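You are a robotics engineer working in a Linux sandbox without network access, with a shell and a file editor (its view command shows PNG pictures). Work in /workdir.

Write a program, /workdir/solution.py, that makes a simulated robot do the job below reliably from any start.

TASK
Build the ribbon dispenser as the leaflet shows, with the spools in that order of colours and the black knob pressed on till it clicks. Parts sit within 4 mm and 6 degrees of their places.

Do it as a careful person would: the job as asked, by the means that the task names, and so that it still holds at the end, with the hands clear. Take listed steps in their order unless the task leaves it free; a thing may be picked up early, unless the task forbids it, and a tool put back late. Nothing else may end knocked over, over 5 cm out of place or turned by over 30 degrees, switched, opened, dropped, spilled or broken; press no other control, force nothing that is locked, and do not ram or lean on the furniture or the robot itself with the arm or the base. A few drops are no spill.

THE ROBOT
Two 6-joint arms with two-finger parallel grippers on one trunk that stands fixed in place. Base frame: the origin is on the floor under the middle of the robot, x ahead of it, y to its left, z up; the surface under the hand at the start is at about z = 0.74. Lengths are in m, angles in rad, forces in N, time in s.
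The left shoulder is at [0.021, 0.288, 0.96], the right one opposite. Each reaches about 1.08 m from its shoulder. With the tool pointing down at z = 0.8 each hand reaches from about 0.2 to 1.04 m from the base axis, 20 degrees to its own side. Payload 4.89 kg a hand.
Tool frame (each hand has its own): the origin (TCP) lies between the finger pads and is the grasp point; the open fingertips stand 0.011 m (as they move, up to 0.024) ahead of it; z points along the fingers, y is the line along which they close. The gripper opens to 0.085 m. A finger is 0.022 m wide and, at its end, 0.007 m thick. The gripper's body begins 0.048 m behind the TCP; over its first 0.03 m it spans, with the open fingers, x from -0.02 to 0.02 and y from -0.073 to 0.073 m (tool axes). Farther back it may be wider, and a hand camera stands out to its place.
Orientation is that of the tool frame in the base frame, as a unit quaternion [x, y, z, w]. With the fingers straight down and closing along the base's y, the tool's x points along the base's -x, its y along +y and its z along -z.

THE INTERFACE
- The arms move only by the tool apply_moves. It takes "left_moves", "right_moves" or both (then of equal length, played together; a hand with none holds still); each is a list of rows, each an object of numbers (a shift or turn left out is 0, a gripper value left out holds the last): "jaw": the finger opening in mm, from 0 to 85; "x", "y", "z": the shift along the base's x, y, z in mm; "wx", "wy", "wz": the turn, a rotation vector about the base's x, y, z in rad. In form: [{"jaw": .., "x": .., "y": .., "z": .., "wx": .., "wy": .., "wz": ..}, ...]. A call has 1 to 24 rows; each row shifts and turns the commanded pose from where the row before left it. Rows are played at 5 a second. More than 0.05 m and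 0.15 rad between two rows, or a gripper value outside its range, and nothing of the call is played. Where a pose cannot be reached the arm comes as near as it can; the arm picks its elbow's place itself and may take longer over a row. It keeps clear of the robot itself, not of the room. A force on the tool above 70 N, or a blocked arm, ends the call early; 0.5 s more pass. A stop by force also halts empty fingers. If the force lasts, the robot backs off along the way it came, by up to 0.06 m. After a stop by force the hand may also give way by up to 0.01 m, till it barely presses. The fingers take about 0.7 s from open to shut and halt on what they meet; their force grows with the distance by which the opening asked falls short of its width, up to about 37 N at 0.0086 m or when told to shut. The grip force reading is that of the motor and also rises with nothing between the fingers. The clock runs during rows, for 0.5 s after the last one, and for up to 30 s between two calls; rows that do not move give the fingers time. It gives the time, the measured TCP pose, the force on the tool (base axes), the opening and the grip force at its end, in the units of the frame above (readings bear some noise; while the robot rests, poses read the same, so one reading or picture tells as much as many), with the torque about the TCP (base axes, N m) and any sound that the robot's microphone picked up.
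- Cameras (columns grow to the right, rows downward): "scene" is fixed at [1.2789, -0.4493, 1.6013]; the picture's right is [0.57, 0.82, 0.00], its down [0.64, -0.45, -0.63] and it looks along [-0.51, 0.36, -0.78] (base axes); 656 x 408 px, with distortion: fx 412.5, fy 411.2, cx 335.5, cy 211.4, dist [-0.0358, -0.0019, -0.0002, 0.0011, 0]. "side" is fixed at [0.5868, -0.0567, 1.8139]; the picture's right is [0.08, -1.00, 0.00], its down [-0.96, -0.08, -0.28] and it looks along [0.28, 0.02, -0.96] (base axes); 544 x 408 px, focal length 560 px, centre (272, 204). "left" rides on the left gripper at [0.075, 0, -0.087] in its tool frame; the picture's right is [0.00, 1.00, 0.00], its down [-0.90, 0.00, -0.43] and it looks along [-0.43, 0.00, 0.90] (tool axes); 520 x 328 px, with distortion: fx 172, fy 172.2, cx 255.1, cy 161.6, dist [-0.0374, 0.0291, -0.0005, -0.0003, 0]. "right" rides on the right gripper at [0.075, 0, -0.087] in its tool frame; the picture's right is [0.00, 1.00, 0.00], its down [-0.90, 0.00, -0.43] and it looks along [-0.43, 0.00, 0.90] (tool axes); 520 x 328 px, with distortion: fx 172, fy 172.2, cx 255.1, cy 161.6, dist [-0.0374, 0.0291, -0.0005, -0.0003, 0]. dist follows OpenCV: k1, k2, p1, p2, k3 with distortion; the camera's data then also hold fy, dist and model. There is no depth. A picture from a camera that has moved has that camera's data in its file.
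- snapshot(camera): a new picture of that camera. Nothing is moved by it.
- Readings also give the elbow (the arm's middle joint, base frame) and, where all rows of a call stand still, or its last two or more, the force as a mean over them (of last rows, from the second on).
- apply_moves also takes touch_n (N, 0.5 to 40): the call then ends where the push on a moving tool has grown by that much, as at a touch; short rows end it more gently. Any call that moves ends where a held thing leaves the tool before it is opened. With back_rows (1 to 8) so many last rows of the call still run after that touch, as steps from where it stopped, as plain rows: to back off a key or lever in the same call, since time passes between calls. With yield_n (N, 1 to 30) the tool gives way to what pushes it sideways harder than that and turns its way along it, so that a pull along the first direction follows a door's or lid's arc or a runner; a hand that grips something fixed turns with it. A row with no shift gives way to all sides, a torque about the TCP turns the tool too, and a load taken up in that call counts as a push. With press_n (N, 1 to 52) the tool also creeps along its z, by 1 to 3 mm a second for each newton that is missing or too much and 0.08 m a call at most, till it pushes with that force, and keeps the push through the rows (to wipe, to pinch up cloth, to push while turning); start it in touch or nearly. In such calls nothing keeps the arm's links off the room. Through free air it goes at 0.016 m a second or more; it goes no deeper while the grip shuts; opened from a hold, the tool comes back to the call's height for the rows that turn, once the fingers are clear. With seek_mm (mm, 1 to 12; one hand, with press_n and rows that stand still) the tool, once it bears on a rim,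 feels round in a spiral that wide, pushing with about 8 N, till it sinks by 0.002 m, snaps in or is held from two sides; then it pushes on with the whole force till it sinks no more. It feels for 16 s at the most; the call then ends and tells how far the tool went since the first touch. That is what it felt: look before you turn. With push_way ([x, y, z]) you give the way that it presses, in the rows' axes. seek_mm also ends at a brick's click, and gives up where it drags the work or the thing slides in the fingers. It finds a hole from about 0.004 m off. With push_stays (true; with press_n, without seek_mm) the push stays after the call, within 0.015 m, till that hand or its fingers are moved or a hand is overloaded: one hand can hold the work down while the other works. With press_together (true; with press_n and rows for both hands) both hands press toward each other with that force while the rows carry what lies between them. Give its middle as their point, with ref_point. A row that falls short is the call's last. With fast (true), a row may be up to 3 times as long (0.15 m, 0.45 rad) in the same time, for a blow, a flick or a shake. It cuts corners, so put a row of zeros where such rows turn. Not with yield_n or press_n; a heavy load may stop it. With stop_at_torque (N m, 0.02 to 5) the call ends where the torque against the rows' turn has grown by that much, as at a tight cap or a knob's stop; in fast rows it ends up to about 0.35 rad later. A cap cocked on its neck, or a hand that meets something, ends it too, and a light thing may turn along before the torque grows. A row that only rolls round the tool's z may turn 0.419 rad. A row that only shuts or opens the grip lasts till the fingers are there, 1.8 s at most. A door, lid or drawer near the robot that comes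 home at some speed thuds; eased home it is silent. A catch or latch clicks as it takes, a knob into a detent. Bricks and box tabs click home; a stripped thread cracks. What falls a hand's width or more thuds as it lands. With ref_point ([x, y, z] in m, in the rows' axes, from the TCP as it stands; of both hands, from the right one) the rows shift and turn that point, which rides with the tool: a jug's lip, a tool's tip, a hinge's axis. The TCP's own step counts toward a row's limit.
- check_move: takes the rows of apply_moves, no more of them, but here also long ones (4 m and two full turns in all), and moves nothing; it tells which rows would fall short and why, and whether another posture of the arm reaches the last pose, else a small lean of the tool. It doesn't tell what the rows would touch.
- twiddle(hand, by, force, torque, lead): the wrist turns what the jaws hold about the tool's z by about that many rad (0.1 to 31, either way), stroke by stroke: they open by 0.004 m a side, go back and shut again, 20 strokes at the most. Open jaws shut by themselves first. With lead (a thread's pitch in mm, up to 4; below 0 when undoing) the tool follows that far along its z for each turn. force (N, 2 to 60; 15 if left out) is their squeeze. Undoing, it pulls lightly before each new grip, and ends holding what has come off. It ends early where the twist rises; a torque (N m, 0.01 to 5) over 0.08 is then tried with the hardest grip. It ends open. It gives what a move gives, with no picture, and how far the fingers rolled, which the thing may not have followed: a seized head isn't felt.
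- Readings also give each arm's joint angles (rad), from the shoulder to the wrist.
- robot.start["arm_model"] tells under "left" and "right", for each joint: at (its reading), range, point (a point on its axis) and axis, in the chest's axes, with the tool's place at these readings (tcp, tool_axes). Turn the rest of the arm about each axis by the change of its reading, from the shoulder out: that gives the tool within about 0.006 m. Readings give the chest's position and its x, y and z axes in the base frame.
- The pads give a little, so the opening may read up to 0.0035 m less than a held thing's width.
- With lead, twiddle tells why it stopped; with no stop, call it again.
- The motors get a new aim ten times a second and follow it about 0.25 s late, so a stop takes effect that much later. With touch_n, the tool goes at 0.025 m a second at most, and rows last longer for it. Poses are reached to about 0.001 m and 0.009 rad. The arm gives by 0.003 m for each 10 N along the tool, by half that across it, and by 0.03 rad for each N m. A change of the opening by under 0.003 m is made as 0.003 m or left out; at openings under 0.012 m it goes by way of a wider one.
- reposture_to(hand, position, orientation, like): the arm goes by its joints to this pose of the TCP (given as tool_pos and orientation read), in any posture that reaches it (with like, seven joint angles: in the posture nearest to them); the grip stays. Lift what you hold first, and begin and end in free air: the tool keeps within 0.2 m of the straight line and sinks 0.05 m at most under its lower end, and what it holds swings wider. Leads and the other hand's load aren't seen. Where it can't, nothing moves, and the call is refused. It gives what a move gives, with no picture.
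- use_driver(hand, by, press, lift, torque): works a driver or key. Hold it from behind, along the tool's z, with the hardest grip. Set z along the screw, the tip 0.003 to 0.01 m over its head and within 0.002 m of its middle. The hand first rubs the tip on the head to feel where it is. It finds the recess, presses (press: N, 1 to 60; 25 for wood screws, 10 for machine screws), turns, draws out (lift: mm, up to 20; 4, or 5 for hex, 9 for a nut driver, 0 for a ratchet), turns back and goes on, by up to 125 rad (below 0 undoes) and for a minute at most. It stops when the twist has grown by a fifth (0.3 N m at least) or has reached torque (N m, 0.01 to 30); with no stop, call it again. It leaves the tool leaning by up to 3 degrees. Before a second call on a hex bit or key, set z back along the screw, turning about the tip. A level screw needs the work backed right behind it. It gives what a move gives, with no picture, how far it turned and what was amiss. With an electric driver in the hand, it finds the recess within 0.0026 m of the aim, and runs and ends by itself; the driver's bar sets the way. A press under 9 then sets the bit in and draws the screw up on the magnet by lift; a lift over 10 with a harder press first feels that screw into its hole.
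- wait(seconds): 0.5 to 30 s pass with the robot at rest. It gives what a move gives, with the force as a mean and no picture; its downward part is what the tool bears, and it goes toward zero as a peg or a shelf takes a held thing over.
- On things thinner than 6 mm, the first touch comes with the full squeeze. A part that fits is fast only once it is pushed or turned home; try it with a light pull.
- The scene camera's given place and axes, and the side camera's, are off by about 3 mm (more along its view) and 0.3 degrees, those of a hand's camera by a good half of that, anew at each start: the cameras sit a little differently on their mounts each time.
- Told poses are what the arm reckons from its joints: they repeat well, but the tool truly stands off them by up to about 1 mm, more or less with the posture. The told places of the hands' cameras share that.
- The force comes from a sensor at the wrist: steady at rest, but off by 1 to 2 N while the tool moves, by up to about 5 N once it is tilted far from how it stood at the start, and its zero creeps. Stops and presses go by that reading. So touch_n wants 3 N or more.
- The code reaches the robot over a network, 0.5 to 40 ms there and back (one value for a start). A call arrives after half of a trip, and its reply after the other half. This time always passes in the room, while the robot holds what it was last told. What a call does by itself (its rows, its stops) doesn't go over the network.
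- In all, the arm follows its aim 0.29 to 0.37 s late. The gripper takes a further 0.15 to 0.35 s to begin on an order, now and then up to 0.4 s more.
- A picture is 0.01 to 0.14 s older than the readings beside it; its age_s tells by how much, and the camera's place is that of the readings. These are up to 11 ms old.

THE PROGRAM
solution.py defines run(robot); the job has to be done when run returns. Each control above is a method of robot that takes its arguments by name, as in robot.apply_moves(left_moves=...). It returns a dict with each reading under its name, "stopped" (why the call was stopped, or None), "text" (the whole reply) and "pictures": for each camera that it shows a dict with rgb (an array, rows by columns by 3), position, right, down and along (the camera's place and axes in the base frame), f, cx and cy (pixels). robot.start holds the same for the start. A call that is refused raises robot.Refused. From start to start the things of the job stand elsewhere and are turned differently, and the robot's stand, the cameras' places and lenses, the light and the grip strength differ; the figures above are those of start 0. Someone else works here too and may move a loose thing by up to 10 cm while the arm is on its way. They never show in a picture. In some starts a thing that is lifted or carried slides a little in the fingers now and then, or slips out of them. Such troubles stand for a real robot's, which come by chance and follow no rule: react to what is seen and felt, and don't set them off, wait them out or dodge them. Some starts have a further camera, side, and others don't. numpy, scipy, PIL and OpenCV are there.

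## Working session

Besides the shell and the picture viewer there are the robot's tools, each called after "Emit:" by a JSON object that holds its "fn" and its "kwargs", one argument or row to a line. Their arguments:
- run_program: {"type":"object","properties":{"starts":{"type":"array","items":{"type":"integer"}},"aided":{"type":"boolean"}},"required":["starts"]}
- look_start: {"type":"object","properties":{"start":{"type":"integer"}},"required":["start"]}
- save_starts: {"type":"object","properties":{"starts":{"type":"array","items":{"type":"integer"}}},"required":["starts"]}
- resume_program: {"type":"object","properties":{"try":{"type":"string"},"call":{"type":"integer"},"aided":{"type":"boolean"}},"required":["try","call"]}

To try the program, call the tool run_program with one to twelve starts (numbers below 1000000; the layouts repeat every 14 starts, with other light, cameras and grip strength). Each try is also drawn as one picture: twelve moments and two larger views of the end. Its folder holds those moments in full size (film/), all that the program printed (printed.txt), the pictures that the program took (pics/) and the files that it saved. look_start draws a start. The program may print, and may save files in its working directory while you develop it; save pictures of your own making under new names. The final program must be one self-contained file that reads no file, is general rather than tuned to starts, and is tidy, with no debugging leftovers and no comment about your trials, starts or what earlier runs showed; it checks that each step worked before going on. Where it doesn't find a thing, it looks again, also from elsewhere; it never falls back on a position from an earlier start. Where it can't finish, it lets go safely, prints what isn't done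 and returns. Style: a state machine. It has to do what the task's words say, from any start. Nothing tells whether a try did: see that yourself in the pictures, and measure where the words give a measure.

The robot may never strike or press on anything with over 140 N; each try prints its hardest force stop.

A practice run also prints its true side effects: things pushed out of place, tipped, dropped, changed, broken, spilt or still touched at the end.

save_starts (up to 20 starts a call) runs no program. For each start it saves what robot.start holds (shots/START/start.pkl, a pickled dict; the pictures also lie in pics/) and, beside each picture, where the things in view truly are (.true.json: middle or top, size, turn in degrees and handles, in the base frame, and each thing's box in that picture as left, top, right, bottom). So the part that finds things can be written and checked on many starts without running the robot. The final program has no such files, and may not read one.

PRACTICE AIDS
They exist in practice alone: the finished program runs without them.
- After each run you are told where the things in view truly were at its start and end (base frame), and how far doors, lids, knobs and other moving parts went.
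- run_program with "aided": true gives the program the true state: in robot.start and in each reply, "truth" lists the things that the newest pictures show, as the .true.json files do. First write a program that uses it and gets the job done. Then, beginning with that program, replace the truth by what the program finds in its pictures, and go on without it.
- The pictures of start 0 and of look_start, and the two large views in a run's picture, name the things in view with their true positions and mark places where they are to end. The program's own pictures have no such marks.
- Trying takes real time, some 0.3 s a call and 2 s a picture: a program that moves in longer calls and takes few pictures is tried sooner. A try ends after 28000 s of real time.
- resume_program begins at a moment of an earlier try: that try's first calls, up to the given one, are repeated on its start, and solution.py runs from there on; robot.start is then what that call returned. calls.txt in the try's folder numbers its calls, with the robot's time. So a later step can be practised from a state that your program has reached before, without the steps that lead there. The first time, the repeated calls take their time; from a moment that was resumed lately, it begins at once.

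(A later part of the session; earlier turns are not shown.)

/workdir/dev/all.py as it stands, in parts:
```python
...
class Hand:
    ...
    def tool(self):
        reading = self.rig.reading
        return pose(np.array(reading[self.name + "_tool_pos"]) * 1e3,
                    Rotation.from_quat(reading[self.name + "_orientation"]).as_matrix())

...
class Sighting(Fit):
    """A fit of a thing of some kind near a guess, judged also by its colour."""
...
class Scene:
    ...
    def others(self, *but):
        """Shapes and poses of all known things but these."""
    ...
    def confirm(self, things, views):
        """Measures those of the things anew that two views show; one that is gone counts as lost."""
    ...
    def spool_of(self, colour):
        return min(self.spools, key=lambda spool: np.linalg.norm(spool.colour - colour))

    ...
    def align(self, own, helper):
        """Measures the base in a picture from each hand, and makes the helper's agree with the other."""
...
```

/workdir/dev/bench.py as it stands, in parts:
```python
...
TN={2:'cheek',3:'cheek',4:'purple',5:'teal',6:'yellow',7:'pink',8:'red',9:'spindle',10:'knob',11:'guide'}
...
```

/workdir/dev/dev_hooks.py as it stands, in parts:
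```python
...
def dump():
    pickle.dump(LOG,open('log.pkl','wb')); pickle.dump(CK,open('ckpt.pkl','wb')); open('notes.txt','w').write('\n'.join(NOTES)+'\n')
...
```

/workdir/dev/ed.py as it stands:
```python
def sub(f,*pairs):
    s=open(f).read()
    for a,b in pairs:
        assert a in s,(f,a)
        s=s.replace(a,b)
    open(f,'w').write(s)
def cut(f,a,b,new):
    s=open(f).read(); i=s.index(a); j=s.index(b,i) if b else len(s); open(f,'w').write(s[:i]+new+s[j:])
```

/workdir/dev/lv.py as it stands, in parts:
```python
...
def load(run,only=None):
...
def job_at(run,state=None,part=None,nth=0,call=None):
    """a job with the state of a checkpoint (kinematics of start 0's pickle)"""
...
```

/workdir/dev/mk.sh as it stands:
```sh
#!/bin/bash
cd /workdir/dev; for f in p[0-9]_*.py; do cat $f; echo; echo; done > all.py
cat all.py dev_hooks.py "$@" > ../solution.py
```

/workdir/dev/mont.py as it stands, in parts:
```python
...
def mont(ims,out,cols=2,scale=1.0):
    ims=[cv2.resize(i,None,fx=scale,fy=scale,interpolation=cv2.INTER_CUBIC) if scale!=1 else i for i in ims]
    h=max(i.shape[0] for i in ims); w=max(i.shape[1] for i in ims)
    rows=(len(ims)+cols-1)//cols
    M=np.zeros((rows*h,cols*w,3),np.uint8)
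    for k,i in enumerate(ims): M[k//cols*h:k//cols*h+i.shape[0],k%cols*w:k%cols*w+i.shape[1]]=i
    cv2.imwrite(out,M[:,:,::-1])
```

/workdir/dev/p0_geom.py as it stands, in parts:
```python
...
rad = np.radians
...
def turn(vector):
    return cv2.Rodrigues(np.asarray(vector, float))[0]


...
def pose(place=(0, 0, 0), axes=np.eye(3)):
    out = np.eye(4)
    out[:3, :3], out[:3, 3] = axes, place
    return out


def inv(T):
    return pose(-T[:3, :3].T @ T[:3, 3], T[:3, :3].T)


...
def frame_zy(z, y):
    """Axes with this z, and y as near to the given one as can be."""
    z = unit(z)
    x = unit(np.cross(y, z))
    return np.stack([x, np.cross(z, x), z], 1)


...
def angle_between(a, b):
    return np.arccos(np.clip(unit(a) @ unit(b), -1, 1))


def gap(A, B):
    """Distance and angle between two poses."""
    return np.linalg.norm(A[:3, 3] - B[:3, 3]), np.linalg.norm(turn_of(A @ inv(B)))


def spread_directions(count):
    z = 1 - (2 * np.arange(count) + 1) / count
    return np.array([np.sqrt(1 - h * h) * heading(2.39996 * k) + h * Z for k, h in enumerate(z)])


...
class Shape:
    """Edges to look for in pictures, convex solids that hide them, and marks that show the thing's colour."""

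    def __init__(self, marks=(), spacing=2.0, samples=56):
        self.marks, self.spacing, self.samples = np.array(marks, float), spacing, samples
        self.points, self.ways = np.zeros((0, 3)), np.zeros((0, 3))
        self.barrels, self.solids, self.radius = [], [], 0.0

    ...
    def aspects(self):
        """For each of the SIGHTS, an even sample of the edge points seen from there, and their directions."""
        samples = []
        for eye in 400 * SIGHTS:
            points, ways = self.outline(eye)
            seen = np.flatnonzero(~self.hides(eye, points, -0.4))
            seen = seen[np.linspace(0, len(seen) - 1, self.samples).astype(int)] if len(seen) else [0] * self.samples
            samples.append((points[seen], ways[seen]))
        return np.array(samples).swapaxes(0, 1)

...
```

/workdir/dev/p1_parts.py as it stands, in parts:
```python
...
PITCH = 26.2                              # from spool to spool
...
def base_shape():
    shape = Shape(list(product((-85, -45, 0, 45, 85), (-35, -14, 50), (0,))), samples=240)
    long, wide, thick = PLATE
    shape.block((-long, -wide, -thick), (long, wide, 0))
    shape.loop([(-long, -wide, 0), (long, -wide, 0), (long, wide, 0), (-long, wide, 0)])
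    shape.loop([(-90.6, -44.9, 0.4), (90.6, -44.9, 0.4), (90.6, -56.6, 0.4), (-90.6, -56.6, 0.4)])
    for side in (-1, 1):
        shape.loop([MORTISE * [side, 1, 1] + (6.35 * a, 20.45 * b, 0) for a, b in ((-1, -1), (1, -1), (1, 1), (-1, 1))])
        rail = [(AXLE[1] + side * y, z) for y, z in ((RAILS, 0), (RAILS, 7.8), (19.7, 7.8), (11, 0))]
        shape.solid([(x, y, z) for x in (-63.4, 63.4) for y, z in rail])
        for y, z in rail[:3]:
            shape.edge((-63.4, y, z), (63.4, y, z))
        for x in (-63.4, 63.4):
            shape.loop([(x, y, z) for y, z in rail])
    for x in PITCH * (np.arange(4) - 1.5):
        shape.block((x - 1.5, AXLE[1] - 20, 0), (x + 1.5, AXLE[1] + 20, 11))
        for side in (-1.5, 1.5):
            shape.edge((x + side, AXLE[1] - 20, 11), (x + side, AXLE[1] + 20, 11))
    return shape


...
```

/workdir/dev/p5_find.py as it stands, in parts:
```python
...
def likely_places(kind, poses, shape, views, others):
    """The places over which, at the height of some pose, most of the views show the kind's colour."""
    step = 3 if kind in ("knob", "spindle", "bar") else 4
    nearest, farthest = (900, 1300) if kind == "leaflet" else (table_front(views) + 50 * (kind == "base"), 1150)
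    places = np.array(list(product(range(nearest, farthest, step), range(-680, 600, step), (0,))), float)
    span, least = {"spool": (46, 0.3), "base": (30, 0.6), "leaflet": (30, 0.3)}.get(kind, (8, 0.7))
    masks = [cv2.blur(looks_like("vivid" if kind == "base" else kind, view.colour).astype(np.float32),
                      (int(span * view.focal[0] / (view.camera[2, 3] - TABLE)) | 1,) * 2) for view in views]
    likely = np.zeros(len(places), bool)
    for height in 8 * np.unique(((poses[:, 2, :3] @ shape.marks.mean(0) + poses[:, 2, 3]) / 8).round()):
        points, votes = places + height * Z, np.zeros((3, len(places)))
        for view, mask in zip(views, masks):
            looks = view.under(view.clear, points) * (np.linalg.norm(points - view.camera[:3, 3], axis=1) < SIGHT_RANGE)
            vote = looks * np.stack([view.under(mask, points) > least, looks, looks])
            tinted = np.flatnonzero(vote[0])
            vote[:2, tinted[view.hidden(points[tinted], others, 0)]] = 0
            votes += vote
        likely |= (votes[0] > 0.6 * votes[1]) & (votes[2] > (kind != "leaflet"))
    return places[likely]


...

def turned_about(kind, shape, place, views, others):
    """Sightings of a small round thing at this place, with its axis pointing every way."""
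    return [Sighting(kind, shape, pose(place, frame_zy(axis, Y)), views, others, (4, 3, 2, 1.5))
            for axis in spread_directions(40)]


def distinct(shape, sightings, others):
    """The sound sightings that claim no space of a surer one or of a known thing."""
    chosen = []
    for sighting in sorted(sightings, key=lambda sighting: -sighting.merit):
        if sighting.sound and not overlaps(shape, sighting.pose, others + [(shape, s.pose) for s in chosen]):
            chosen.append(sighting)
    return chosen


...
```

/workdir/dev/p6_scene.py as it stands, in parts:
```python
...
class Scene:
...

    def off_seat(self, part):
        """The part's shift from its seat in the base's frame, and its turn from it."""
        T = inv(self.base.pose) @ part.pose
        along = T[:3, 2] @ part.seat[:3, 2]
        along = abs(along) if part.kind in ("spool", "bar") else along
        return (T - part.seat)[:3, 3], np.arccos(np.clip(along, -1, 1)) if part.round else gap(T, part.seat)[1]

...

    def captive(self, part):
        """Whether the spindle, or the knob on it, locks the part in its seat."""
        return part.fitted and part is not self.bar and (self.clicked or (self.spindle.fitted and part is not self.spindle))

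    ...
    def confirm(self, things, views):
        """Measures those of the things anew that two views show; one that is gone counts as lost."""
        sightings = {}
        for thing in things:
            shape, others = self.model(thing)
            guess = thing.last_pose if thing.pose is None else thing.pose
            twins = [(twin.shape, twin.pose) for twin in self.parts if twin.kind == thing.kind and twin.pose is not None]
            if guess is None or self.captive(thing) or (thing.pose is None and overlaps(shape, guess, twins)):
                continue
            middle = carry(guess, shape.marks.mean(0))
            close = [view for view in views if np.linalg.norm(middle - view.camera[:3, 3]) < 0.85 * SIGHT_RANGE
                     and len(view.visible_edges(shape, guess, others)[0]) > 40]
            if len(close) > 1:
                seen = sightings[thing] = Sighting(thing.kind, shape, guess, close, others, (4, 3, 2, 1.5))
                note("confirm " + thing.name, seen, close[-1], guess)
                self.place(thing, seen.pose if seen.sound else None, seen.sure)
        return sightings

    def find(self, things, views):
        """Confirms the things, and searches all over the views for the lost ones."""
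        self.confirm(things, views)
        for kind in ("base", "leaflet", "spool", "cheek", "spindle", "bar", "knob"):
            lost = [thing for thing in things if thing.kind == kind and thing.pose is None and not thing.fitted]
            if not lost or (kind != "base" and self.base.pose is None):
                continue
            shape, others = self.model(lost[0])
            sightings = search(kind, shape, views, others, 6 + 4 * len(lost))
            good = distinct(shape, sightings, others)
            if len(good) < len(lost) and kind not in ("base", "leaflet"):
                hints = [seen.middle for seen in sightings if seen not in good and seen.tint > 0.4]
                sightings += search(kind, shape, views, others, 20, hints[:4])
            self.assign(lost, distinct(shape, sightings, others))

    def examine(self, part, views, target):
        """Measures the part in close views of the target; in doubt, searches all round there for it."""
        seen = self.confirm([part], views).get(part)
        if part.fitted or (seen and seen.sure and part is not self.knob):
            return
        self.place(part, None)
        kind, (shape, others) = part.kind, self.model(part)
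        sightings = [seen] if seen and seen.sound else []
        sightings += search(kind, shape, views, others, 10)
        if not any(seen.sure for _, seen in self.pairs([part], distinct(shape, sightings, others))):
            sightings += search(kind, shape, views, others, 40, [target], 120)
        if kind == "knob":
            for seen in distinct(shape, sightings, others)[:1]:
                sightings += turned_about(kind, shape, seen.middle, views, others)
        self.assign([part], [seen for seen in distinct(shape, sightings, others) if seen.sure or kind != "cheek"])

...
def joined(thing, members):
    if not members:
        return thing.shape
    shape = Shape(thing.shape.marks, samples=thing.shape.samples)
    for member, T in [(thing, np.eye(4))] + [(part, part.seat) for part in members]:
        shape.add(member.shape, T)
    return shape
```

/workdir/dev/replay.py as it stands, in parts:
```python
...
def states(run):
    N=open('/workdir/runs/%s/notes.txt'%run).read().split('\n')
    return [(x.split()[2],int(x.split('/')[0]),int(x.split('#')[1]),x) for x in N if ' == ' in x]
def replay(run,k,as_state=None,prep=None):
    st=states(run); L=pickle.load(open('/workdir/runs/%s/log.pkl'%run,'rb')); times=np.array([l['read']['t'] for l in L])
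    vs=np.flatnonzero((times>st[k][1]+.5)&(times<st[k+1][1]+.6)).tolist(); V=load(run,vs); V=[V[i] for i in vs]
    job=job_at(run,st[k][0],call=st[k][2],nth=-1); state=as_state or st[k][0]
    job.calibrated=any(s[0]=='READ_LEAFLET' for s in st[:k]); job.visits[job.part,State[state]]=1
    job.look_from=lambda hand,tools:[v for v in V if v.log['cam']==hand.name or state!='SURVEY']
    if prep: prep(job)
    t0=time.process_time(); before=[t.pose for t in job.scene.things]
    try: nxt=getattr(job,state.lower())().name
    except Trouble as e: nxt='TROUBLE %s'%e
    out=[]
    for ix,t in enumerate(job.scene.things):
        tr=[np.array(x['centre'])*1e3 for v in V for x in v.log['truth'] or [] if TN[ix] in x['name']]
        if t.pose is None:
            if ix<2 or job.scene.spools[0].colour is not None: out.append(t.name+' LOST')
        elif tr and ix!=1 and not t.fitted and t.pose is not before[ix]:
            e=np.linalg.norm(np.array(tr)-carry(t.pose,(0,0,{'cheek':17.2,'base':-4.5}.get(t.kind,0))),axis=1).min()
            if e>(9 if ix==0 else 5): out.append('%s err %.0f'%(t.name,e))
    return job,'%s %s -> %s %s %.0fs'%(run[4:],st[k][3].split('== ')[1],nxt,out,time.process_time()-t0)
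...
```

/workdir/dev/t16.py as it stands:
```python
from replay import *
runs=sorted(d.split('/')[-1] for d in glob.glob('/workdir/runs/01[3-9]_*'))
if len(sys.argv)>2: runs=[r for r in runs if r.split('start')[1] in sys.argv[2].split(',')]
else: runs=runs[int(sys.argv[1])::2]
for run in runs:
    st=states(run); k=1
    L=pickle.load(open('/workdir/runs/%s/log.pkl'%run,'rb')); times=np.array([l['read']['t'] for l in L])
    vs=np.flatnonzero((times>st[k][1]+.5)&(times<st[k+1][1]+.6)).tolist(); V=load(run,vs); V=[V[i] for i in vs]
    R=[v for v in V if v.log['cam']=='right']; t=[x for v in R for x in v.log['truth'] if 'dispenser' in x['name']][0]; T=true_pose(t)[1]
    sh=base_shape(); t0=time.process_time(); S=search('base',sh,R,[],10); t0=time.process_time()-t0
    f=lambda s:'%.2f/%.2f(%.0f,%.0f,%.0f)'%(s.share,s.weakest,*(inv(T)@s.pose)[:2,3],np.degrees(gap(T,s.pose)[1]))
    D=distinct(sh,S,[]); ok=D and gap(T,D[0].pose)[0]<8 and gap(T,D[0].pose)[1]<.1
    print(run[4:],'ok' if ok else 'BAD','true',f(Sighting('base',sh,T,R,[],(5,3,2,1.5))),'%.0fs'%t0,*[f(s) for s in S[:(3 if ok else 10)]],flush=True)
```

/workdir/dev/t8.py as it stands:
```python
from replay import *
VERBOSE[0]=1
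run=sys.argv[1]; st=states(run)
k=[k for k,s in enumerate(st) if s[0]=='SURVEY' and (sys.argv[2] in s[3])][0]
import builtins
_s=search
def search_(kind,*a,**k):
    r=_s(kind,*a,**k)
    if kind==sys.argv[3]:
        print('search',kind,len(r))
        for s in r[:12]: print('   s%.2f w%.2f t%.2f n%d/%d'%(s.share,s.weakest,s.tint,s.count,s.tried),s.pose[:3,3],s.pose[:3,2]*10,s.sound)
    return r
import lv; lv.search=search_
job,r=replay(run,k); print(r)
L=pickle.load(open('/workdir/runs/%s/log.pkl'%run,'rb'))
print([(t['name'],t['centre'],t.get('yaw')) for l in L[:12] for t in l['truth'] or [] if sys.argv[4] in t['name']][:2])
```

View /workdir/v/a.png

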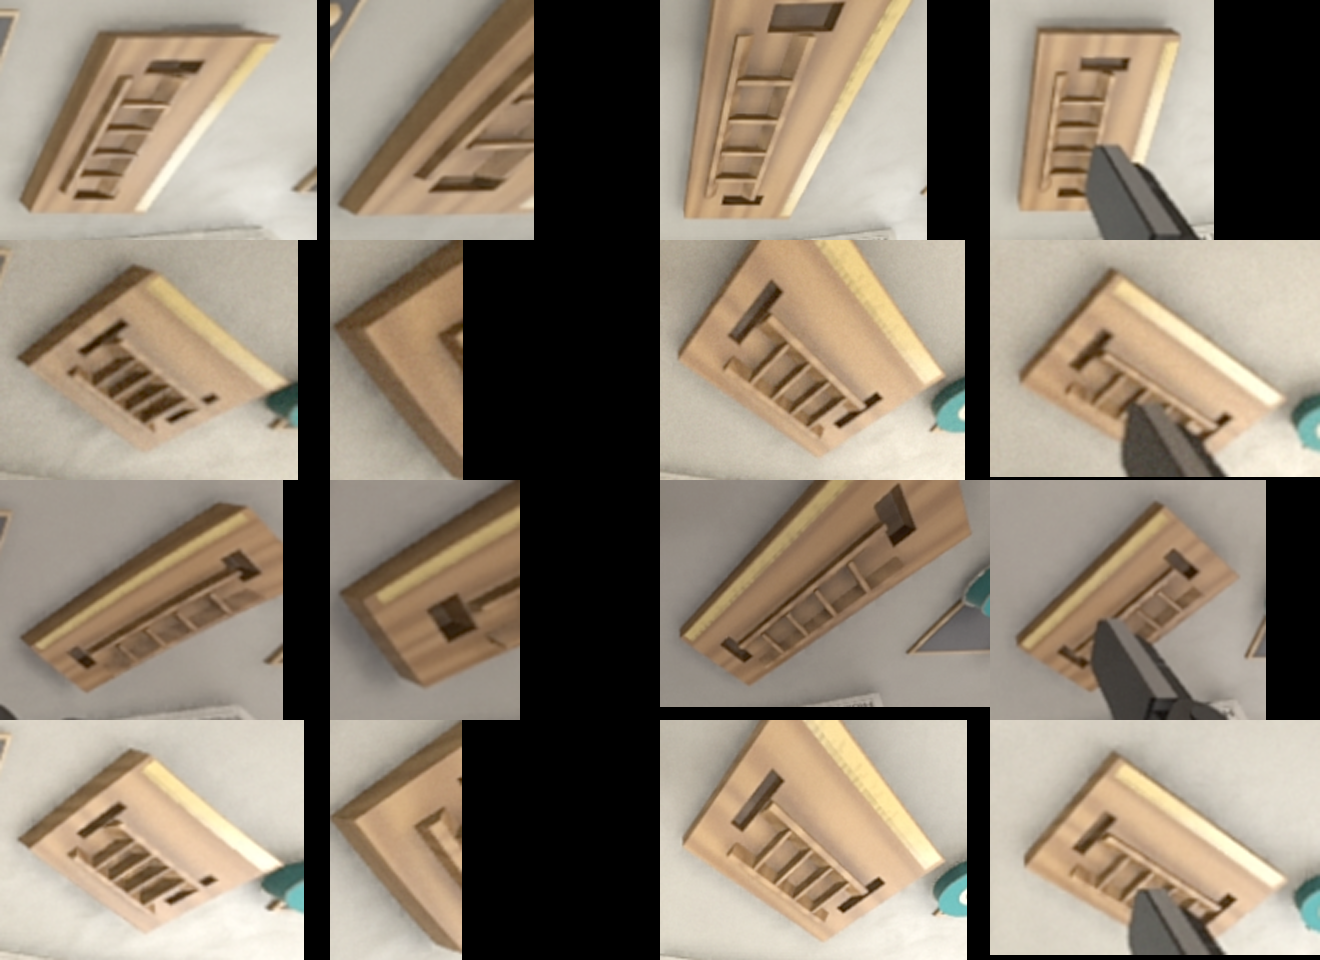

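```bash
cd /workdir/dev && python3 - <<'E'
from ed import *
sub('p0_geom.py',("def __init__(self, marks=(), spacing=2.0, samples=56):\n        self.marks, self.spacing, self.samples = np.array(marks, float), spacing, samples","def __init__(self, marks=(), spacing=2.0):\n        self.marks, self.spacing = np.array(marks, float), spacing"),
("np.linspace(0, len(seen) - 1, self.samples).astype(int)] if len(seen) else [0] * self.samples","np.linspace(0, len(seen) - 1, 56).astype(int)] if len(seen) else np.zeros(56, int)"))
sub('p1_parts.py',("(-35, -14, 50), (0,))), samples=240)","(-35, -14, 50), (0,))))"))
sub('p6_scene.py',("shape = Shape(thing.shape.marks, samples=thing.shape.samples)","shape = Shape(thing.shape.marks)"))
sub('p5_find.py',('(votes[2] > (kind != "leaflet"))','(votes[2] > (kind not in ("base", "leaflet")))'))
E
./mk.sh e9.py; (./py t16.py 0 > /tmp/a0 & ./py t16.py 1 > /tmp/a1; wait); cat /tmp/a0 /tmp/a1 | sort | cut -c1-90; grep -v -e settle -e "^[0-9/]* base " ../runs/015_start116/notes.txt | awk -F/ '$1>=600 && $1<800' | cut -c1-150 | head -70
```

```text
start100 BAD true 0.82/0.81(-1,-1,0) 4s 0.49/0.29(-1,-4,2) 0.44/0.33(-0,-6,180) 0.28/0.19(
start101 ok true 0.87/0.80(2,-2,0) 4s 0.87/0.80(2,-2,0) 0.54/0.39(2,-2,179) 0.61/0.54(54,-
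start102 ok true 0.82/0.64(-3,-2,1) 5s 0.82/0.65(-3,-2,1) 0.39/0.33(-3,-6,179) 0.65/0.32(-
start103 ok true 0.84/0.80(0,4,0) 6s 0.84/0.81(0,4,0) 0.43/0.35(0,0,180) 0.55/0.22(31,3,0)
start104 ok true 0.83/0.75(-3,-3,0) 5s 0.84/0.75(-3,-3,0) 0.50/0.44(-3,-8,180) 0.50/0.21(-
start105 ok true 0.63/0.49(-2,-1,0) 5s 0.64/0.52(-2,-1,0) 0.50/0.46(28,-1,0) 0.45/0.29(-3,
start106 ok true 0.88/0.86(1,0,0) 4s 0.88/0.86(1,0,0) 0.49/0.39(1,-3,179) 0.60/0.45(26,1,0
start107 ok true 0.74/0.62(1,4,0) 4s 0.74/0.63(1,4,0) 0.43/0.34(1,-12,180) 0.48/0.28(27,2,
start108 ok true 0.72/0.65(4,0,0) 3s 0.72/0.65(4,0,0) 0.40/0.30(3,-0,179) 0.48/0.28(36,0,0
start109 ok true 0.76/0.36(3,-1,0) 3s 0.76/0.39(3,-1,0) 0.48/0.28(3,-1,180) 0.61/0.29(-27,
start110 ok true 0.80/0.50(-2,-3,0) 5s 0.80/0.50(-2,-3,0) 0.46/0.25(-1,-7,180) 0.53/0.23(2
start111 ok true 0.76/0.73(2,1,0) 4s 0.76/0.73(2,1,0) 0.52/0.48(2,1,180) 0.35/0.20(2,17,17
start112 ok true 0.82/0.79(-1,-1,0) 6s 0.82/0.79(-1,-1,0) 0.37/0.32(-1,-8,179) 0.60/0.33(-
start113 ok true 0.67/0.43(0,-0,0) 4s 0.67/0.43(0,-0,0) 0.50/0.41(-1,-0,180) 0.41/0.19(52,
start114 ok true 0.79/0.68(2,-4,0) 4s 0.79/0.68(2,-4,0) 0.49/0.30(2,-7,180) 0.51/0.18(33,-
start115 ok true 0.72/0.49(2,2,1) 4s 0.71/0.47(2,2,1) 0.49/0.35(2,2,179) 0.39/0.20(35,7,4)
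start116 ok true 0.80/0.63(-1,-1,0) 4s 0.80/0.63(-1,-1,0) 0.39/0.28(-3,-6,179) 0.62/0.37(-
start117 ok true 0.74/0.55(3,-0,0) 4s 0.74/0.55(3,-0,0) 0.39/0.30(4,-3,179) 0.51/0.28(-40,
start118 ok true 0.87/0.81(1,-3,0) 4s 0.87/0.81(1,-3,0) 0.50/0.47(1,-13,180) 0.51/0.22(52,
start119 ok true 0.68/0.63(-1,-1,0) 4s 0.68/0.63(-1,-1,0) 0.51/0.31(-0,1,179) 0.51/0.31(28
start120 ok true 0.73/0.42(1,-1,0) 4s 0.71/0.45(1,-2,0) 0.47/0.41(1,-4,180) 0.44/0.22(27,-
start121 ok true 0.83/0.77(1,-0,0) 4s 0.83/0.77(1,-0,0) 0.40/0.30(1,-9,180) 0.58/0.29(27,-
start122 ok true 0.85/0.66(-2,2,1) 4s 0.85/0.66(-2,2,1) 0.35/0.28(-1,-1,180) 0.52/0.18(34,
start123 ok true 0.76/0.38(-1,-0,0) 3s 0.76/0.38(-1,-0,0) 0.50/0.27(-1,-0,180) 0.60/0.30(-
start14 ok true 0.86/0.82(-2,2,0) 8s 0.86/0.82(-2,2,0) 0.47/0.41(-2,-2,179) 0.61/0.21(-28,
start16 ok true 0.78/0.74(-0,2,0) 8s 0.78/0.74(-0,2,0) 0.44/0.33(1,-2,179) 0.50/0.31(-49,2
start17 ok true 0.85/0.81(3,-1,1) 7s 0.85/0.81(3,-1,1) 0.50/0.32(3,1,180) 0.57/0.50(55,-0,
start18 ok true 0.81/0.57(-2,1,0) 6s 0.81/0.57(-2,1,0) 0.35/0.24(-3,-2,179) 0.62/0.39(-31,
start19 ok true 0.82/0.78(-0,1,0) 5s 0.82/0.78(-0,1,0) 0.40/0.27(-0,-3,179) 0.46/0.20(-45,
start20 ok true 0.81/0.72(1,-1,1) 5s 0.81/0.72(1,-1,1) 0.48/0.44(1,-10,180) 0.36/0.20(49,-
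start22 ok true 0.85/0.82(1,-1,0) 6s 0.85/0.82(1,-1,0) 0.33/0.28(1,-12,179) 0.56/0.42(27,-
start25 ok true 0.74/0.57(1,0,0) 5s 0.74/0.57(1,0,0) 0.36/0.24(-3,-3,180) 0.57/0.24(-28,0,
start26 ok true 0.87/0.79(-1,-1,0) 6s 0.87/0.78(-1,-1,0) 0.51/0.42(0,-4,180) 0.54/0.27(-51
start27 ok true 0.85/0.79(0,-1,0) 7s 0.85/0.79(0,-1,0) 0.55/0.52(0,-1,180) 0.50/0.36(-49,-
605/109 held spool 5 s0.74 w0.69 t0.8 n461 at [775.6 120.7 835.9] v124 d [ 0.   1.4 -0.5] [ 1.8 -1.2 -1.8]
614/109 closed spool 5 51.3 [-0.3  0.  -0.9] [ 0.9  0.1 -0.6] lean 36
616/109 == FIT spool 5 #396
626/112 held spool 5 s0.76 w0.62 t0.7 n356 at [783.1 -81.6 845.6] v126 d [-0.4  0.5  1.1] [-0.   0.  -0.8]
634/115 held spool 5 s0.65 w0.55 t1.0 n140 at [783.6 -78.1 798.7] v128 d [ 0.5  1.9 -1.5] [7.4 0.1 0.3]
642/115 over [-0.1  0.  14.2] [ 2.  -3.9  5.3]
644/115 push 8 -0.2 [ 0.5  0.2 -0.2] [-1.2  1.   1.7]
646/115 == CHECK spool 5 #416
646/117 confirm left cheek s0.74 w0.24 t1.0 n160 at [769.   40.1 756.1] v130 d [ 3.5  0.4 -2. ] [ 0.9 -0.7  1.2]
646/117 confirm right cheek s0.80 w0.66 t1.0 n160 at [ 768.  -102.5  761.7] v130 d [ 1.5 -1.4  2.4] [-3.6 -4.3  0.6]
646/117 confirm spool 1 s0.53 w0.48 t1.0 n393 at [780.9  21.5 784.6] v130 d [-0.9 -0.5 -0.1] [-0.3  0.3 -1.9]
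646/117 confirm spool 2 s0.54 w0.24 t1.0 n318 at [781.3  -3.  784.7] v130 d [-0.7  1.1 -0.2] [ 3.  -0.  -0.1]
646/117 confirm spool 3 s0.58 w0.48 t0.8 n383 at [782.1 -31.8 784.2] v130 d [-0.1 -1.5 -0.9] [-4.2 -0.2 -2.4]
646/117 confirm spool 4 s0.55 w0.49 t0.8 n253 at [783.6 -58.7 785.8] v130 d [ 1.1 -2.1  0.5] [-4.1 -0.1 -1.6]
646/117 confirm spool 5 s0.61 w0.54 t0.9 n256 at [783.3 -82.3 785.3] v130 d [ 0.7  0.4 -0.2] [ 2.3 -0.  -0. ]
646/117 == AUDIT spool 5 #418
659/118 confirm base s0.55 w0.49 t0.8 n3277 at [765.6 -33.2 758.7] v133 d [ 0.3 -2.5  0.1] [ 0.1  0.3 -0.1]
659/118 confirm left cheek s0.74 w0.63 t1.0 n282 at [766.5  37.3 758.7] v133 d [ 1.  -2.4  0.6] [ 0.  -0.2  0.2]
659/118 confirm right cheek s0.78 w0.76 t1.0 n330 at [ 766.7 -103.   759.2] v133 d [-0.   0.6 -0. ] [ 1.3 -0.2  0.2]
659/118 confirm spool 1 s0.49 w0.47 t0.8 n459 at [782.1  19.2 784.3] v133 d [-0.3 -0.3 -0.5] [-1.4  0.  -0.1]
659/118 confirm spool 2 s0.58 w0.49 t0.8 n466 at [781.6  -5.4 783.1] v133 d [-0.5 -1.2 -1.8] [-2.3  0.1 -1.7]
659/118 confirm spool 3 s0.57 w0.46 t0.7 n408 at [781.5 -33.  784.1] v133 d [-1.2 -0.1 -1. ] [-0.4  1.9  0.5]
659/118 confirm spool 4 s0.49 w0.45 t0.9 n386 at [783.1 -59.4 785.8] v133 d [ 0.2 -0.3  0.6] [ 0.3 -1.8 -0.1]
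659/119 confirm spool 5 s0.41 w0.37 t0.9 n354 at [783.1 -85.6 783.8] v133 d [ 0.1 -0.3 -1.6] [-1.2 -0.2  0.9]
659/119 == NEXT spool 5 #425
659/119 == INSPECT spool 1 #425
672/119 confirm spool 1 s0.65 w0.52 t1.0 n472 at [781.4  20.1 785.3] v136 d [-1.   0.6  0.6] [-0.6  2.1  0.3]
672/119 == NEXT spool 1 #432
672/119 == INSPECT spool 4 #432
684/119 confirm spool 4 s0.45 w0.39 t0.6 n418 at [782.9 -57.6 784.4] v139 d [ 0.   1.5 -0.9] [ 3.9 -0.1  2.6]
684/124 TROUBLE the spool 4 is not where it was
684/124 == RECOVER spool 4 #439
693/124 == SURVEY spool 4 #440
711/126 confirm base s0.63 w0.51 t0.7 n2939 at [765.1 -33.5 759.4] v146 d [-0.6 -0.3  0.6] [0.2 0.2 0.2]
711/126 confirm spool 4 s0.50 w0.38 t0.7 n388 at [782.9 -59.8 786.4] v146 d [ 0.  -0.6  1.1] [ 0.2  0.1 -0.4]
711/126 confirm spool 5 s0.67 w0.57 t0.9 n392 at [782.7 -84.5 785.1] v146 d [-0.3  0.8 -0.3] [ 2.1  0.  -0.2]
711/126 confirm spindle s0.85 w0.59 t1.0 n435 at [ 751.4 -301.6  758.8] v146 d [ 0.1 -0.2 -0.3] [-0.3  0.1 -0.1]
711/126 confirm knob s0.78 w0.71 t1.0 n496 at [ 865.9 -351.8  755. ] v146 d [ 0.1 -0.1  0.1] [-0.5 -0.9 -0. ]
711/126 confirm guide bar s0.63 w0.53 t1.0 n328 at [ 697.  -291.8  759.9] v146 d [ 0.   0.1 -0.1] [-1.5 -7.8  0. ]
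711/127 == AUDIT spool 4 #455
721/129 confirm base s0.59 w0.52 t0.8 n3975 at [765.6 -33.1 758.5] v149 d [ 0.6  0.3 -0.8] [ 0.  -0.  -0.2]
721/129 confirm left cheek s0.68 w0.57 t1.0 n266 at [766.6  37.1 758.8] v149 d [ 0.6 -0.2  0.4] [-0.8 -0.9  0.1]
721/130 confirm right cheek s0.77 w0.75 t1.0 n331 at [ 767. -103.  759.] v149 d [0.3 0.5 0.3] [ 0.9 -0.8  0.2]
721/130 confirm spool 1 s0.52 w0.32 t0.8 n376 at [782.3  19.2 784.4] v149 d [-0.2 -0.2 -0.3] [-1.4  0.   0.2]
721/130 confirm spool 2 s0.55 w0.52 t0.8 n420 at [782.2  -5.5 783.9] v149 d [-0.4  1.3 -0.8] [ 2.2 -0.6  1. ]
721/130 confirm spool 3 s0.55 w0.39 t0.7 n393 at [782.  -32.1 783.6] v149 d [-0.7  0.9 -1.2] [0.8 2.2 0.7]
721/131 confirm spool 4 s0.43 w0.38 t0.8 n331 at [783.1 -59.7 785.3] v149 d [ 0.2 -0.6  0.4] [-0.2 -1.8  0.2]
721/131 confirm spool 5 s0.42 w0.40 t1.0 n393 at [783.2 -85.4 783.6] v149 d [ 0.1 -0.  -1.3] [-1.   0.9  1.3]
721/131 == NEXT spool 4 #461
721/131 == INSPECT spool 4 #461
733/131 confirm spool 4 s0.48 w0.38 t0.8 n490 at [783.3 -58.  785.3] v152 d [0.4 1.2 0.4] [ 3.2 -1.1  1.5]
733/139 TROUBLE the spool 4 is not where it was
733/139 == RECOVER spool 4 #467
745/140 == SURVEY spool 4 #468
761/141 confirm base s0.59 w0.32 t0.9 n2201 at [765.3 -33.3 758.9] v159 d [-0.3 -0.2  0.3] [-0.4  0.   0. ]
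761/142 confirm spool 4 s0.54 w0.45 t1.0 n287 at [783.9 -59.8 784.6] v159 d [ 1.  -0.7 -0.3] [-3.1 -0.1  1.4]
761/142 confirm spool 5 s0.56 w0.41 t0.9 n307 at [783.8 -86.9 783.6] v159 d [ 0.8 -1.5 -1.3] [-3.9 -0.  -0.9]
761/142 confirm spindle s0.79 w0.45 t1.0 n554 at [ 750.7 -299.7  760.8] v159 d [-0.8  1.9  1.9] [ 0.3 -0.   0.2]
761/143 confirm knob s0.73 w0.62 t1.0 n392 at [ 865.9 -352.2  754.9] v158 d [ 0.1 -0.4 -0.1] [ 1.1  1.9 -0. ]
761/143 confirm guide bar s0.66 w0.63 t1.0 n432 at [ 696.9 -292.   759.5] v159 d [-0.1 -0.2 -0.4] [-1.3 -4.1  0.1]
761/144 == AUDIT spool 4 #483
772/146 confirm base s0.60 w0.55 t0.8 n4008 at [765.6 -33.1 758.7] v162 d [ 0.3  0.1 -0.2] [ 0.4  0.  -0.1]
772/146 confirm left cheek s0.75 w0.64 t1.0 n289 at [766.4  37.4 759. ] v162 d [0.5 0.1 0.5] [ 0.  -0.6  0.7]
772/147 confirm right cheek s0.73 w0.74 t1.0 n354 at [ 766.8 -103.5  759.4] v162 d [0.2 0.1 0.5] [ 0.2 -0.8 -0.1]
772/147 confirm spool 1 s0.57 w0.50 t0.8 n403 at [781.7  19.3 784.3] v162 d [-0.8 -0.2 -0.4] [-1.7 -0.6  1.2]
772/147 confirm spool 2 s0.56 w0.53 t0.9 n426 at [781.3  -5.5 784.8] v162 d [-1.4  1.3 -0.1] [2.6 1.6 0.5]
772/147 confirm spool 3 s0.54 w0.45 t0.7 n390 at [781.6 -33.  784.2] v162 d [-1.2 -0.1 -0.7] [-0.5  2.5  0.3]
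772/148 confirm spool 4 s0.43 w0.41 t0.8 n346 at [782.8 -59.5 785.9] v162 d [-0.1 -0.3  0.9] [-0.   2.  -0.5]
772/148 confirm spool 5 s0.44 w0.40 t0.9 n399 at [783.1 -85.4 783.7] v162 d [ 0.  -0.  -1.4] [-1.2 -0.   1.4]
772/148 == NEXT spool 4 #489
```

```bash
cd /workdir/dev && cat > t18.py <<'E'
from replay import *
runs=sorted(d.split('/')[-1] for d in glob.glob('/workdir/runs/01[35]_*'))[int(sys.argv[1])::2]; out=[]
for run in runs:
    st=states(run); L=pickle.load(open('/workdir/runs/%s/log.pkl'%run,'rb')); times=np.array([l['read']['t'] for l in L]); n=0
    for k,s in enumerate(st[:-1]):
        if s[0] not in('CHECK','AUDIT'): continue
        vs=np.flatnonzero((times>s[1]-.6)&(times<st[k+1][1]+.6)).tolist()
        vs=vs[-3:] if s[0]=='AUDIT' else np.flatnonzero(np.abs(times-s[1])<.6).tolist()[:2]
        if len(vs)<2: continue
        job=job_at(run,s[0],call=s[2],nth=-1); sc=job.scene
        if sc.spindle.fitted or sc.spools[0].colour is None or not sc.cheeks[1].fitted: continue
        n+=s[0]=='AUDIT'
        if n>4 and s[0]=='AUDIT': continue
        V=load(run,vs); V=[V[i] for i in vs]
        if s[0]=='CHECK': V=sc.align(*V)
        else: sc.confirm([sc.base],V)
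        if sc.base.pose is None: continue
        nxt=[p for p in sc.spools if not p.fitted][:1]
        for p in [p for p in sc.spools if p.fitted]+nxt:
            seat=sc.base.pose@p.seat; tr=[np.array(t['centre'])*1e3 for v in V for t in v.log['truth'] or [] if TN[sc.things.index(p)] in t['name']]
            there=bool(tr) and np.linalg.norm(tr[0]-seat[:3,3])<6
            g=Sighting('spool',p.shape,seat,V,sc.others(p),(4,3,2,1.5)); own=g.colour is not None and sc.spool_of(g.colour) is p
            out.append((run,s[0],s[2],p.name,there,g.share,g.weakest,g.tint,g.count,own,gap(g.pose,seat)[0],np.degrees(angle_between(g.pose[:3,2],seat[:3,2]))))
pickle.dump(out,open('/tmp/seat%s.pkl'%sys.argv[1],'wb'))
E
(./py t18.py 0 & ./py t18.py 1; wait); cat > t19.py <<'E'
import pickle,numpy as np
np.set_printoptions(precision=2,suppress=True,linewidth=200)
D=pickle.load(open('/tmp/seat0.pkl','rb'))+pickle.load(open('/tmp/seat1.pkl','rb'))
for st in('CHECK','AUDIT'):
  for there in(True,False):
    A=np.array([d[5:] for d in D if d[1]==st and d[4]==there],float); print(st,there,len(A),'own',A[:,4].mean())
    for q in(0,1,5,50,95,99,100): print('   ',q,np.percentile(A,q,axis=0))
print([d for d in D if not d[4] and d[9] and d[7]>.5]); print([d for d in D if d[4] and not d[9]])
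E
./py t19.py
```

```text
CHECK True 309 own 0.9967637540453075
    0 [  0.5    0.23   0.57 230.     0.     0.17   0.09]
    1 [  0.53   0.35   0.65 233.16   1.     0.3    0.12]
    5 [  0.57   0.44   0.71 255.4    1.     0.47   0.22]
    50 [  0.7    0.6    0.82 333.     1.     1.07   1.32]
    95 [  0.82   0.75   1.   435.2    1.     2.53   4.37]
    99 [  0.85   0.81   1.   473.92   1.     2.88   5.48]
    100 [  0.86   0.84   1.   479.     1.     3.49   6.39]
CHECK False 107 own 0.0
    0 [ 0.21  0.11  0.07 75.    0.    0.55  1.84]
    1 [ 0.22  0.12  0.07 85.36  0.    0.74  2.01]
    5 [ 0.23  0.15  0.08 98.3   0.    1.29  2.51]
    50 [  0.29   0.21   0.12 124.     0.     2.81   8.41]
    95 [  0.44   0.35   0.24 187.     0.     6.84  14.23]
    99 [  0.48   0.39   0.28 227.7    0.     8.87  15.11]
    100 [  0.64   0.55   0.5  282.     0.     8.95  15.66]
AUDIT True 119 own 1.0
    0 [  0.43   0.32   0.71 331.     1.     0.19   0.03]
    1 [  0.44   0.38   0.74 343.54   1.     0.23   0.04]
    5 [  0.49   0.4    0.75 375.1    1.     0.33   0.16]
    50 [  0.65   0.53   0.87 503.     1.     1.16   1.1 ]
    95 [  0.78   0.71   0.98 687.     1.     1.9    2.8 ]
    99 [  0.82   0.77   1.   762.     1.     2.25   4.15]
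    100 [  0.82   0.79   1.   772.     1.     2.4    4.65]
AUDIT False 19 own 0.0
    0 [  0.26   0.18   0.04 135.     0.     1.96   0.8 ]
    1 [  0.26   0.18   0.04 140.4    0.     1.98   0.85]
    5 [  0.26   0.19   0.04 162.     0.     2.08   1.09]
    50 [  0.32   0.25   0.05 263.     0.     4.77   6.06]
    95 [  0.42   0.36   0.22 348.5    0.     6.49  12.31]
    99 [  0.44   0.38   0.22 359.3    0.     6.89  12.45]
    100 [  0.44   0.39   0.22 362.     0.     7.    12.49]
[]
[('015_start112', 'CHECK', 389, 'spool 1', np.True_, 0.6893939393939394, np.float64(0.6085623939498467), np.float64(0.7692307692307693), 273, False, np.float64(1.9575449287894162), np.float64(4.048606711669407))]
```

```bash
cd /workdir/dev && python3 - <<'E'
from ed import *
cut('p6_scene.py','    def off_seat(self, part):','    def captive(',
'''    def off_seat(self, part, T=None):
        """The shift of the part (or of this pose of it) from its seat, in the base's frame, and its turn from it."""
        T = inv(self.base.pose) @ (part.pose if T is None else T)
        along = T[:3, 2] @ part.seat[:3, 2]
        along = abs(along) if part.kind in ("spool", "bar") else along
        return (T - part.seat)[:3, 3], np.arccos(np.clip(along, -1, 1)) if part.round else gap(T, part.seat)[1]

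    def in_seat(self, part, T):
        if T is None or part.seat is None or self.base.pose is None:
            return False
        shift, angle = self.off_seat(part, T)
        return np.linalg.norm(shift) < 4 and angle < rad(6) and (part is not self.knob or self.clicked)

    def threaded(self, part):
        """Whether the spindle is part way through the cheeks, or the knob on its tip."""
        shift, angle = self.off_seat(part)
        length = {"spindle": 172, "knob": 16}.get(part.kind, 0)
        return abs(shift[0]) < length and np.hypot(*shift[1:]) < 3 + 0.1 * abs(shift[0]) and angle < 0.3

    def place(self, thing, T, sure=False):
        """Notes where a thing was seen, or that it is lost, and whether it sits in its seat."""
        if sure or thing.fitted:
            thing.last_pose = T if sure else thing.pose
        thing.pose, thing.fitted = T, self.in_seat(thing, T)

''')
sub('p6_scene.py',("""                self.place(thing, seen.pose if seen.sound else None, seen.sure)
""","""                # The edges of spools in a row run together; there the colour tells.
                in_row = (thing.kind == "spool" and self.in_seat(thing, seen.pose) and seen.share > 0.35
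                          and seen.tint > 0.6 and seen.colour is not None and self.spool_of(seen.colour) is thing)
                self.place(thing, seen.pose if seen.sound or in_row else None, seen.sure)
"""),
("""            good = distinct(shape, sightings, others)
            if len(good) < len(lost) and kind not in ("base", "leaflet"):
""","""            good = distinct(shape, sightings, others)
            if kind == "base":
                sightings += second_looks(kind, shape, sightings, views, others)
            elif len(good) < len(lost) and kind != "leaflet":
"""),
("""        if kind == "knob":
            for seen in distinct(shape, sightings, others)[:1]:
                sightings += turned_about(kind, shape, seen.middle, views, others)
""","""        if kind == "knob":
            sightings += second_looks(kind, shape, distinct(shape, sightings, others), views, others)
"""))
cut('p5_find.py','def turned_about(','def distinct(',
'''def second_looks(kind, shape, sightings, views, others):
    """Sightings that the best of these is easily mistaken for: the knob turned about, the base a little aside."""
    if not sightings:
        return []
    T = max(sightings, key=lambda sighting: sighting.merit).pose
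    if kind == "knob":
        poses = [pose(T[:3, 3], frame_zy(axis, Y)) for axis in spread_directions(40)]
    else:
        poses = [T @ pose((way * x, way * y, 0), turn(way * yaw * Z)) for way in (1, -1)
                 for x, y, yaw in ((PITCH, 0, 0), (8, 0, 0), (0, 5, 0), (0, 10, 0), (0, 0, 0.04))]
    return [Sighting(kind, shape, guess, views, others, (4, 3, 2, 1.5)) for guess in poses]


''')
E
./mk.sh e9.py; ./py t8.py 014_start100 base none dispenser | tail -4;  grep -v -e settle -e "^[0-9/]* base " ../runs/015_start117/notes.txt | awk -F/ '$1>=760' | grep -e spindle -e choose -e '!' -e "bar" | grep -v "==" | cut -c1-170 | head -50
```

```text
  found base s0.82 w0.81 t1.0 n2280 [802.2 -46.8 758.5] 
  found leaflet s0.76 w0.61 t1.0 n777 [1011.2    6.2  741.7] 
start100 SURVEY base #1 -> NEXT [] 13s
[('dispenser base', [0.803, -0.048, 0.755], -87.0), ('dispenser base', [0.803, -0.048, 0.755], -87.0)]
762/124 DROP spindle 6 [ 783.4 -173.4  816.6]
762/124 TROUBLE right hand: the spindle has slipped out
787/127 confirm spindle s0.12 w0.08 t0.3 n96 at [ 782.1 -169.9  818.1] v157 d [-1.3  3.5  1.4] [-2.1  0.  -0.4]
787/128 confirm guide bar s0.59 w0.48 t1.0 n304 at [ 745.9 -254.2  760.6] v157 d [-0.7 -0.9  0.8] [  0.2 -10.2  -0. ]
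787/136   found spindle s0.70 w0.66 t1.0 n452 at [ 768.5 -202.9  754.7] v157
820/142 confirm guide bar s0.84 w0.71 t1.0 n567 at [ 746.8 -253.6  759.3] v163 d [ 0.8  0.6 -1.3] [-0.4 -5.4 -0.2]
820/142 confirm spindle s0.81 w0.68 t1.0 n532 at [ 768.7 -202.9  754.1] v163 d [ 0.1  0.  -0.5] [-0.4 -2.4  0.1]
820/150 choose fit right
831/150 spindle s0.94 w0.84 n216 at [ 767.4 -200.6  754.1] v164 d [-1.2  2.3 -0. ] [ 1.3 -0.1 -0.4]
833/150 spindle s0.90 w0.78 n421 at [ 767.5 -200.3  754. ] v165 d [ 0.1  0.3 -0.1] [ 0.1 -0.  -0.1]
837/150 TROUBLE the fingers met something on their way round the spindle
859/152 confirm spindle s0.81 w0.67 t1.0 n490 at [ 766.  -201.5  755.2] v172 d [-1.5 -1.2  1.2] [-0.8  3.8  0.9]
859/152 confirm guide bar s0.29 w0.27 t1.0 n199 at [ 746.1 -252.9  760. ] v172 d [-0.7  0.7  0.7] [ 0.6 -0.  -1.7]
859/161   found guide bar s0.71 w0.62 t1.0 n527 at [ 741.9 -252.8  759.1] v172
889/165 confirm guide bar s0.89 w0.84 t1.0 n561 at [ 742.1 -253.2  760.6] v178 d [ 0.2 -0.4  1.4] [-0.8 -6.4  0. ]
889/165 confirm spindle s0.76 w0.59 t1.0 n566 at [ 765.9 -202.4  755.8] v178 d [-0.1 -0.9  0.6] [-0.8 -7.1  0.1]
889/172 choose fit right
903/173 spindle s0.90 w0.68 n175 at [ 766.3 -201.8  755.7] v179 d [ 0.4  0.6 -0.1] [ 1.1 -0.1 -0.4]
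905/173 spindle s0.89 w0.66 n338 at [ 766.4 -201.9  755.5] v180 d [ 0.1 -0.1 -0.2] [ 0.2 -0.  -0.2]
909/173 TROUBLE the fingers met something on their way round the spindle
932/175 confirm spindle s0.84 w0.67 t1.0 n550 at [ 765.4 -201.8  754.7] v187 d [-1.   0.1 -0.7] [-1.   5.7  0.4]
932/175 confirm guide bar s0.65 w0.44 t1.0 n455 at [ 741.3 -253.9  758.7] v187 d [-0.8 -0.6 -1.9] [ 0.3 10.5 -0. ]
955/180 confirm guide bar s0.86 w0.69 t1.0 n548 at [ 740.8 -253.   759.7] v193 d [-0.4  0.9  1. ] [0.3 6.2 0.1]
955/180 confirm spindle s0.77 w0.59 t1.0 n569 at [ 764.9 -202.3  754.6] v193 d [-0.5 -0.5 -0.1] [ 0.6  5.5 -0.3]
955/191 choose fit right
969/191 spindle s0.93 w0.86 n229 at [ 765.1 -201.   754.5] v194 d [ 0.2  1.3 -0.1] [ 1.8 -0.1 -0.8]
970/191 spindle s0.86 w0.70 n419 at [ 764.6 -201.2  754.7] v195 d [-0.5 -0.2  0.2] [-1.   0.1  0.4]
973/191 TROUBLE the fingers met something on their way round the spindle
992/194 confirm spindle s0.79 w0.73 t1.0 n654 at [ 759.3 -201.3  755.5] v202 d [-5.3 -0.1  0.8] [-0.4  7.3 -0.7]
992/195 confirm guide bar s0.35 w0.29 t0.9 n251 at [ 740.5 -252.2  760.1] v202 d [-0.3  0.8  0.4] [ 2.5 -0.   0.6]
992/204   found guide bar s0.66 w0.53 t1.0 n442 at [ 734.3 -251.7  759. ] v202
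1026/209 confirm guide bar s0.83 w0.57 t1.0 n547 at [ 734.1 -252.2  760.7] v208 d [-0.2 -0.5  1.7] [-1.2 -8.  -0.1]
1026/209 confirm spindle s0.76 w0.59 t1.0 n549 at [ 759.2 -201.5  754.7] v208 d [-0.1 -0.2 -0.8] [ 0.2 -0.   0. ]
1026/217 choose fit right
1040/217 spindle s0.91 w0.79 n177 at [ 758.6 -201.5  754.6] v209 d [-0.6  0.1 -0. ] [ 0.6 -0.  -0.5]
1041/217 spindle s0.90 w0.71 n338 at [ 758.7 -201.4  754.4] v210 d [ 0.1  0.1 -0.2] [-0.3  0.   0.1]
1044/217 TROUBLE the fingers met something on their way round the spindle
1069/220 confirm spindle s0.87 w0.74 t1.0 n413 at [ 757.6 -201.7  754.6] v217 d [-1.1 -0.3  0.2] [ 0.4 10.2 -0.5]
1069/220 confirm guide bar s0.61 w0.56 t1.0 n320 at [ 731.6 -252.1  760.7] v217 d [-2.5  0.1  0. ] [ 1.  11.5 -0.5]
1095/225 confirm guide bar s0.84 w0.69 t1.0 n554 at [ 731.8 -251.8  759.6] v223 d [ 0.2  0.3 -1.1] [-0.   4.5  0. ]
1095/226 confirm spindle s0.78 w0.65 t1.0 n566 at [ 757.6 -201.6  753.9] v223 d [-0.1  0.2 -0.7] [-0.2 -0.9 -0. ]
1095/237 choose fit right
1109/237 spindle s0.93 w0.87 n227 at [ 757.1 -199.2  753.9] v224 d [-0.5  2.4 -0. ] [ 1.5 -0.1 -0.8]
1111/237 spindle s0.87 w0.85 n426 at [ 756.8 -198.9  754. ] v225 d [-0.3  0.4  0.1] [ 0.2 -0.  -0.2]
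1113/237 TROUBLE the fingers met something on their way round the spindle
1135/240 confirm spindle s0.77 w0.65 t1.0 n497 at [ 751.7 -200.   755.9] v232 d [-5.  -1.1  1.9] [-0.9  4.6  0.5]
1135/240 confirm guide bar s0.28 w0.24 t1.0 n208 at [ 729.8 -251.   758.7] v232 d [-2.   0.8 -0.9] [ 1.2 -0.1 -2. ]
1135/249   found guide bar s0.67 w0.56 t1.0 n514 at [ 725.8 -250.7  760.1] v232
1167/255 confirm guide bar s0.87 w0.72 t1.0 n590 at [ 726.4 -251.1  759.3] v238 d [ 0.6 -0.4 -0.9] [-0.7 -7.4  0.2]
1167/255 confirm spindle s0.78 w0.69 t1.0 n561 at [ 752.2 -200.8  754.3] v238 d [ 0.4 -0.8 -1.5] [-1.  -6.4  0.2]
```

```bash
cd /workdir/dev && cat > t14.py <<'E'
from t11 import *
run='015_start117'; V=load(run,[163,164,165,180,195,210])
mont([cv2.resize(V[k].rgb[:260,60:460],None,fx=1.15,fy=1.15,interpolation=cv2.INTER_CUBIC) for k in(163,164,165,180,195,210)],'/workdir/v/a.png',3)
for k in(165,180,195,210): print(V[k].tool[:3,3],V[k].tool[:3,2]*10,V[k].log['read']['right_grip_width'])
E
./py t14.py
```

```text
[ 786.1 -292.4  801. ] [-5.   0.1 -8.7] 0.04
[ 785.1 -290.2  802.8] [-5.   0.  -8.7] 0.04
[ 784.1 -293.1  800.4] [-4.9  0.2 -8.7] 0.04
[ 777.6 -292.3  800.9] [-5.   0.1 -8.7] 0.0403
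```

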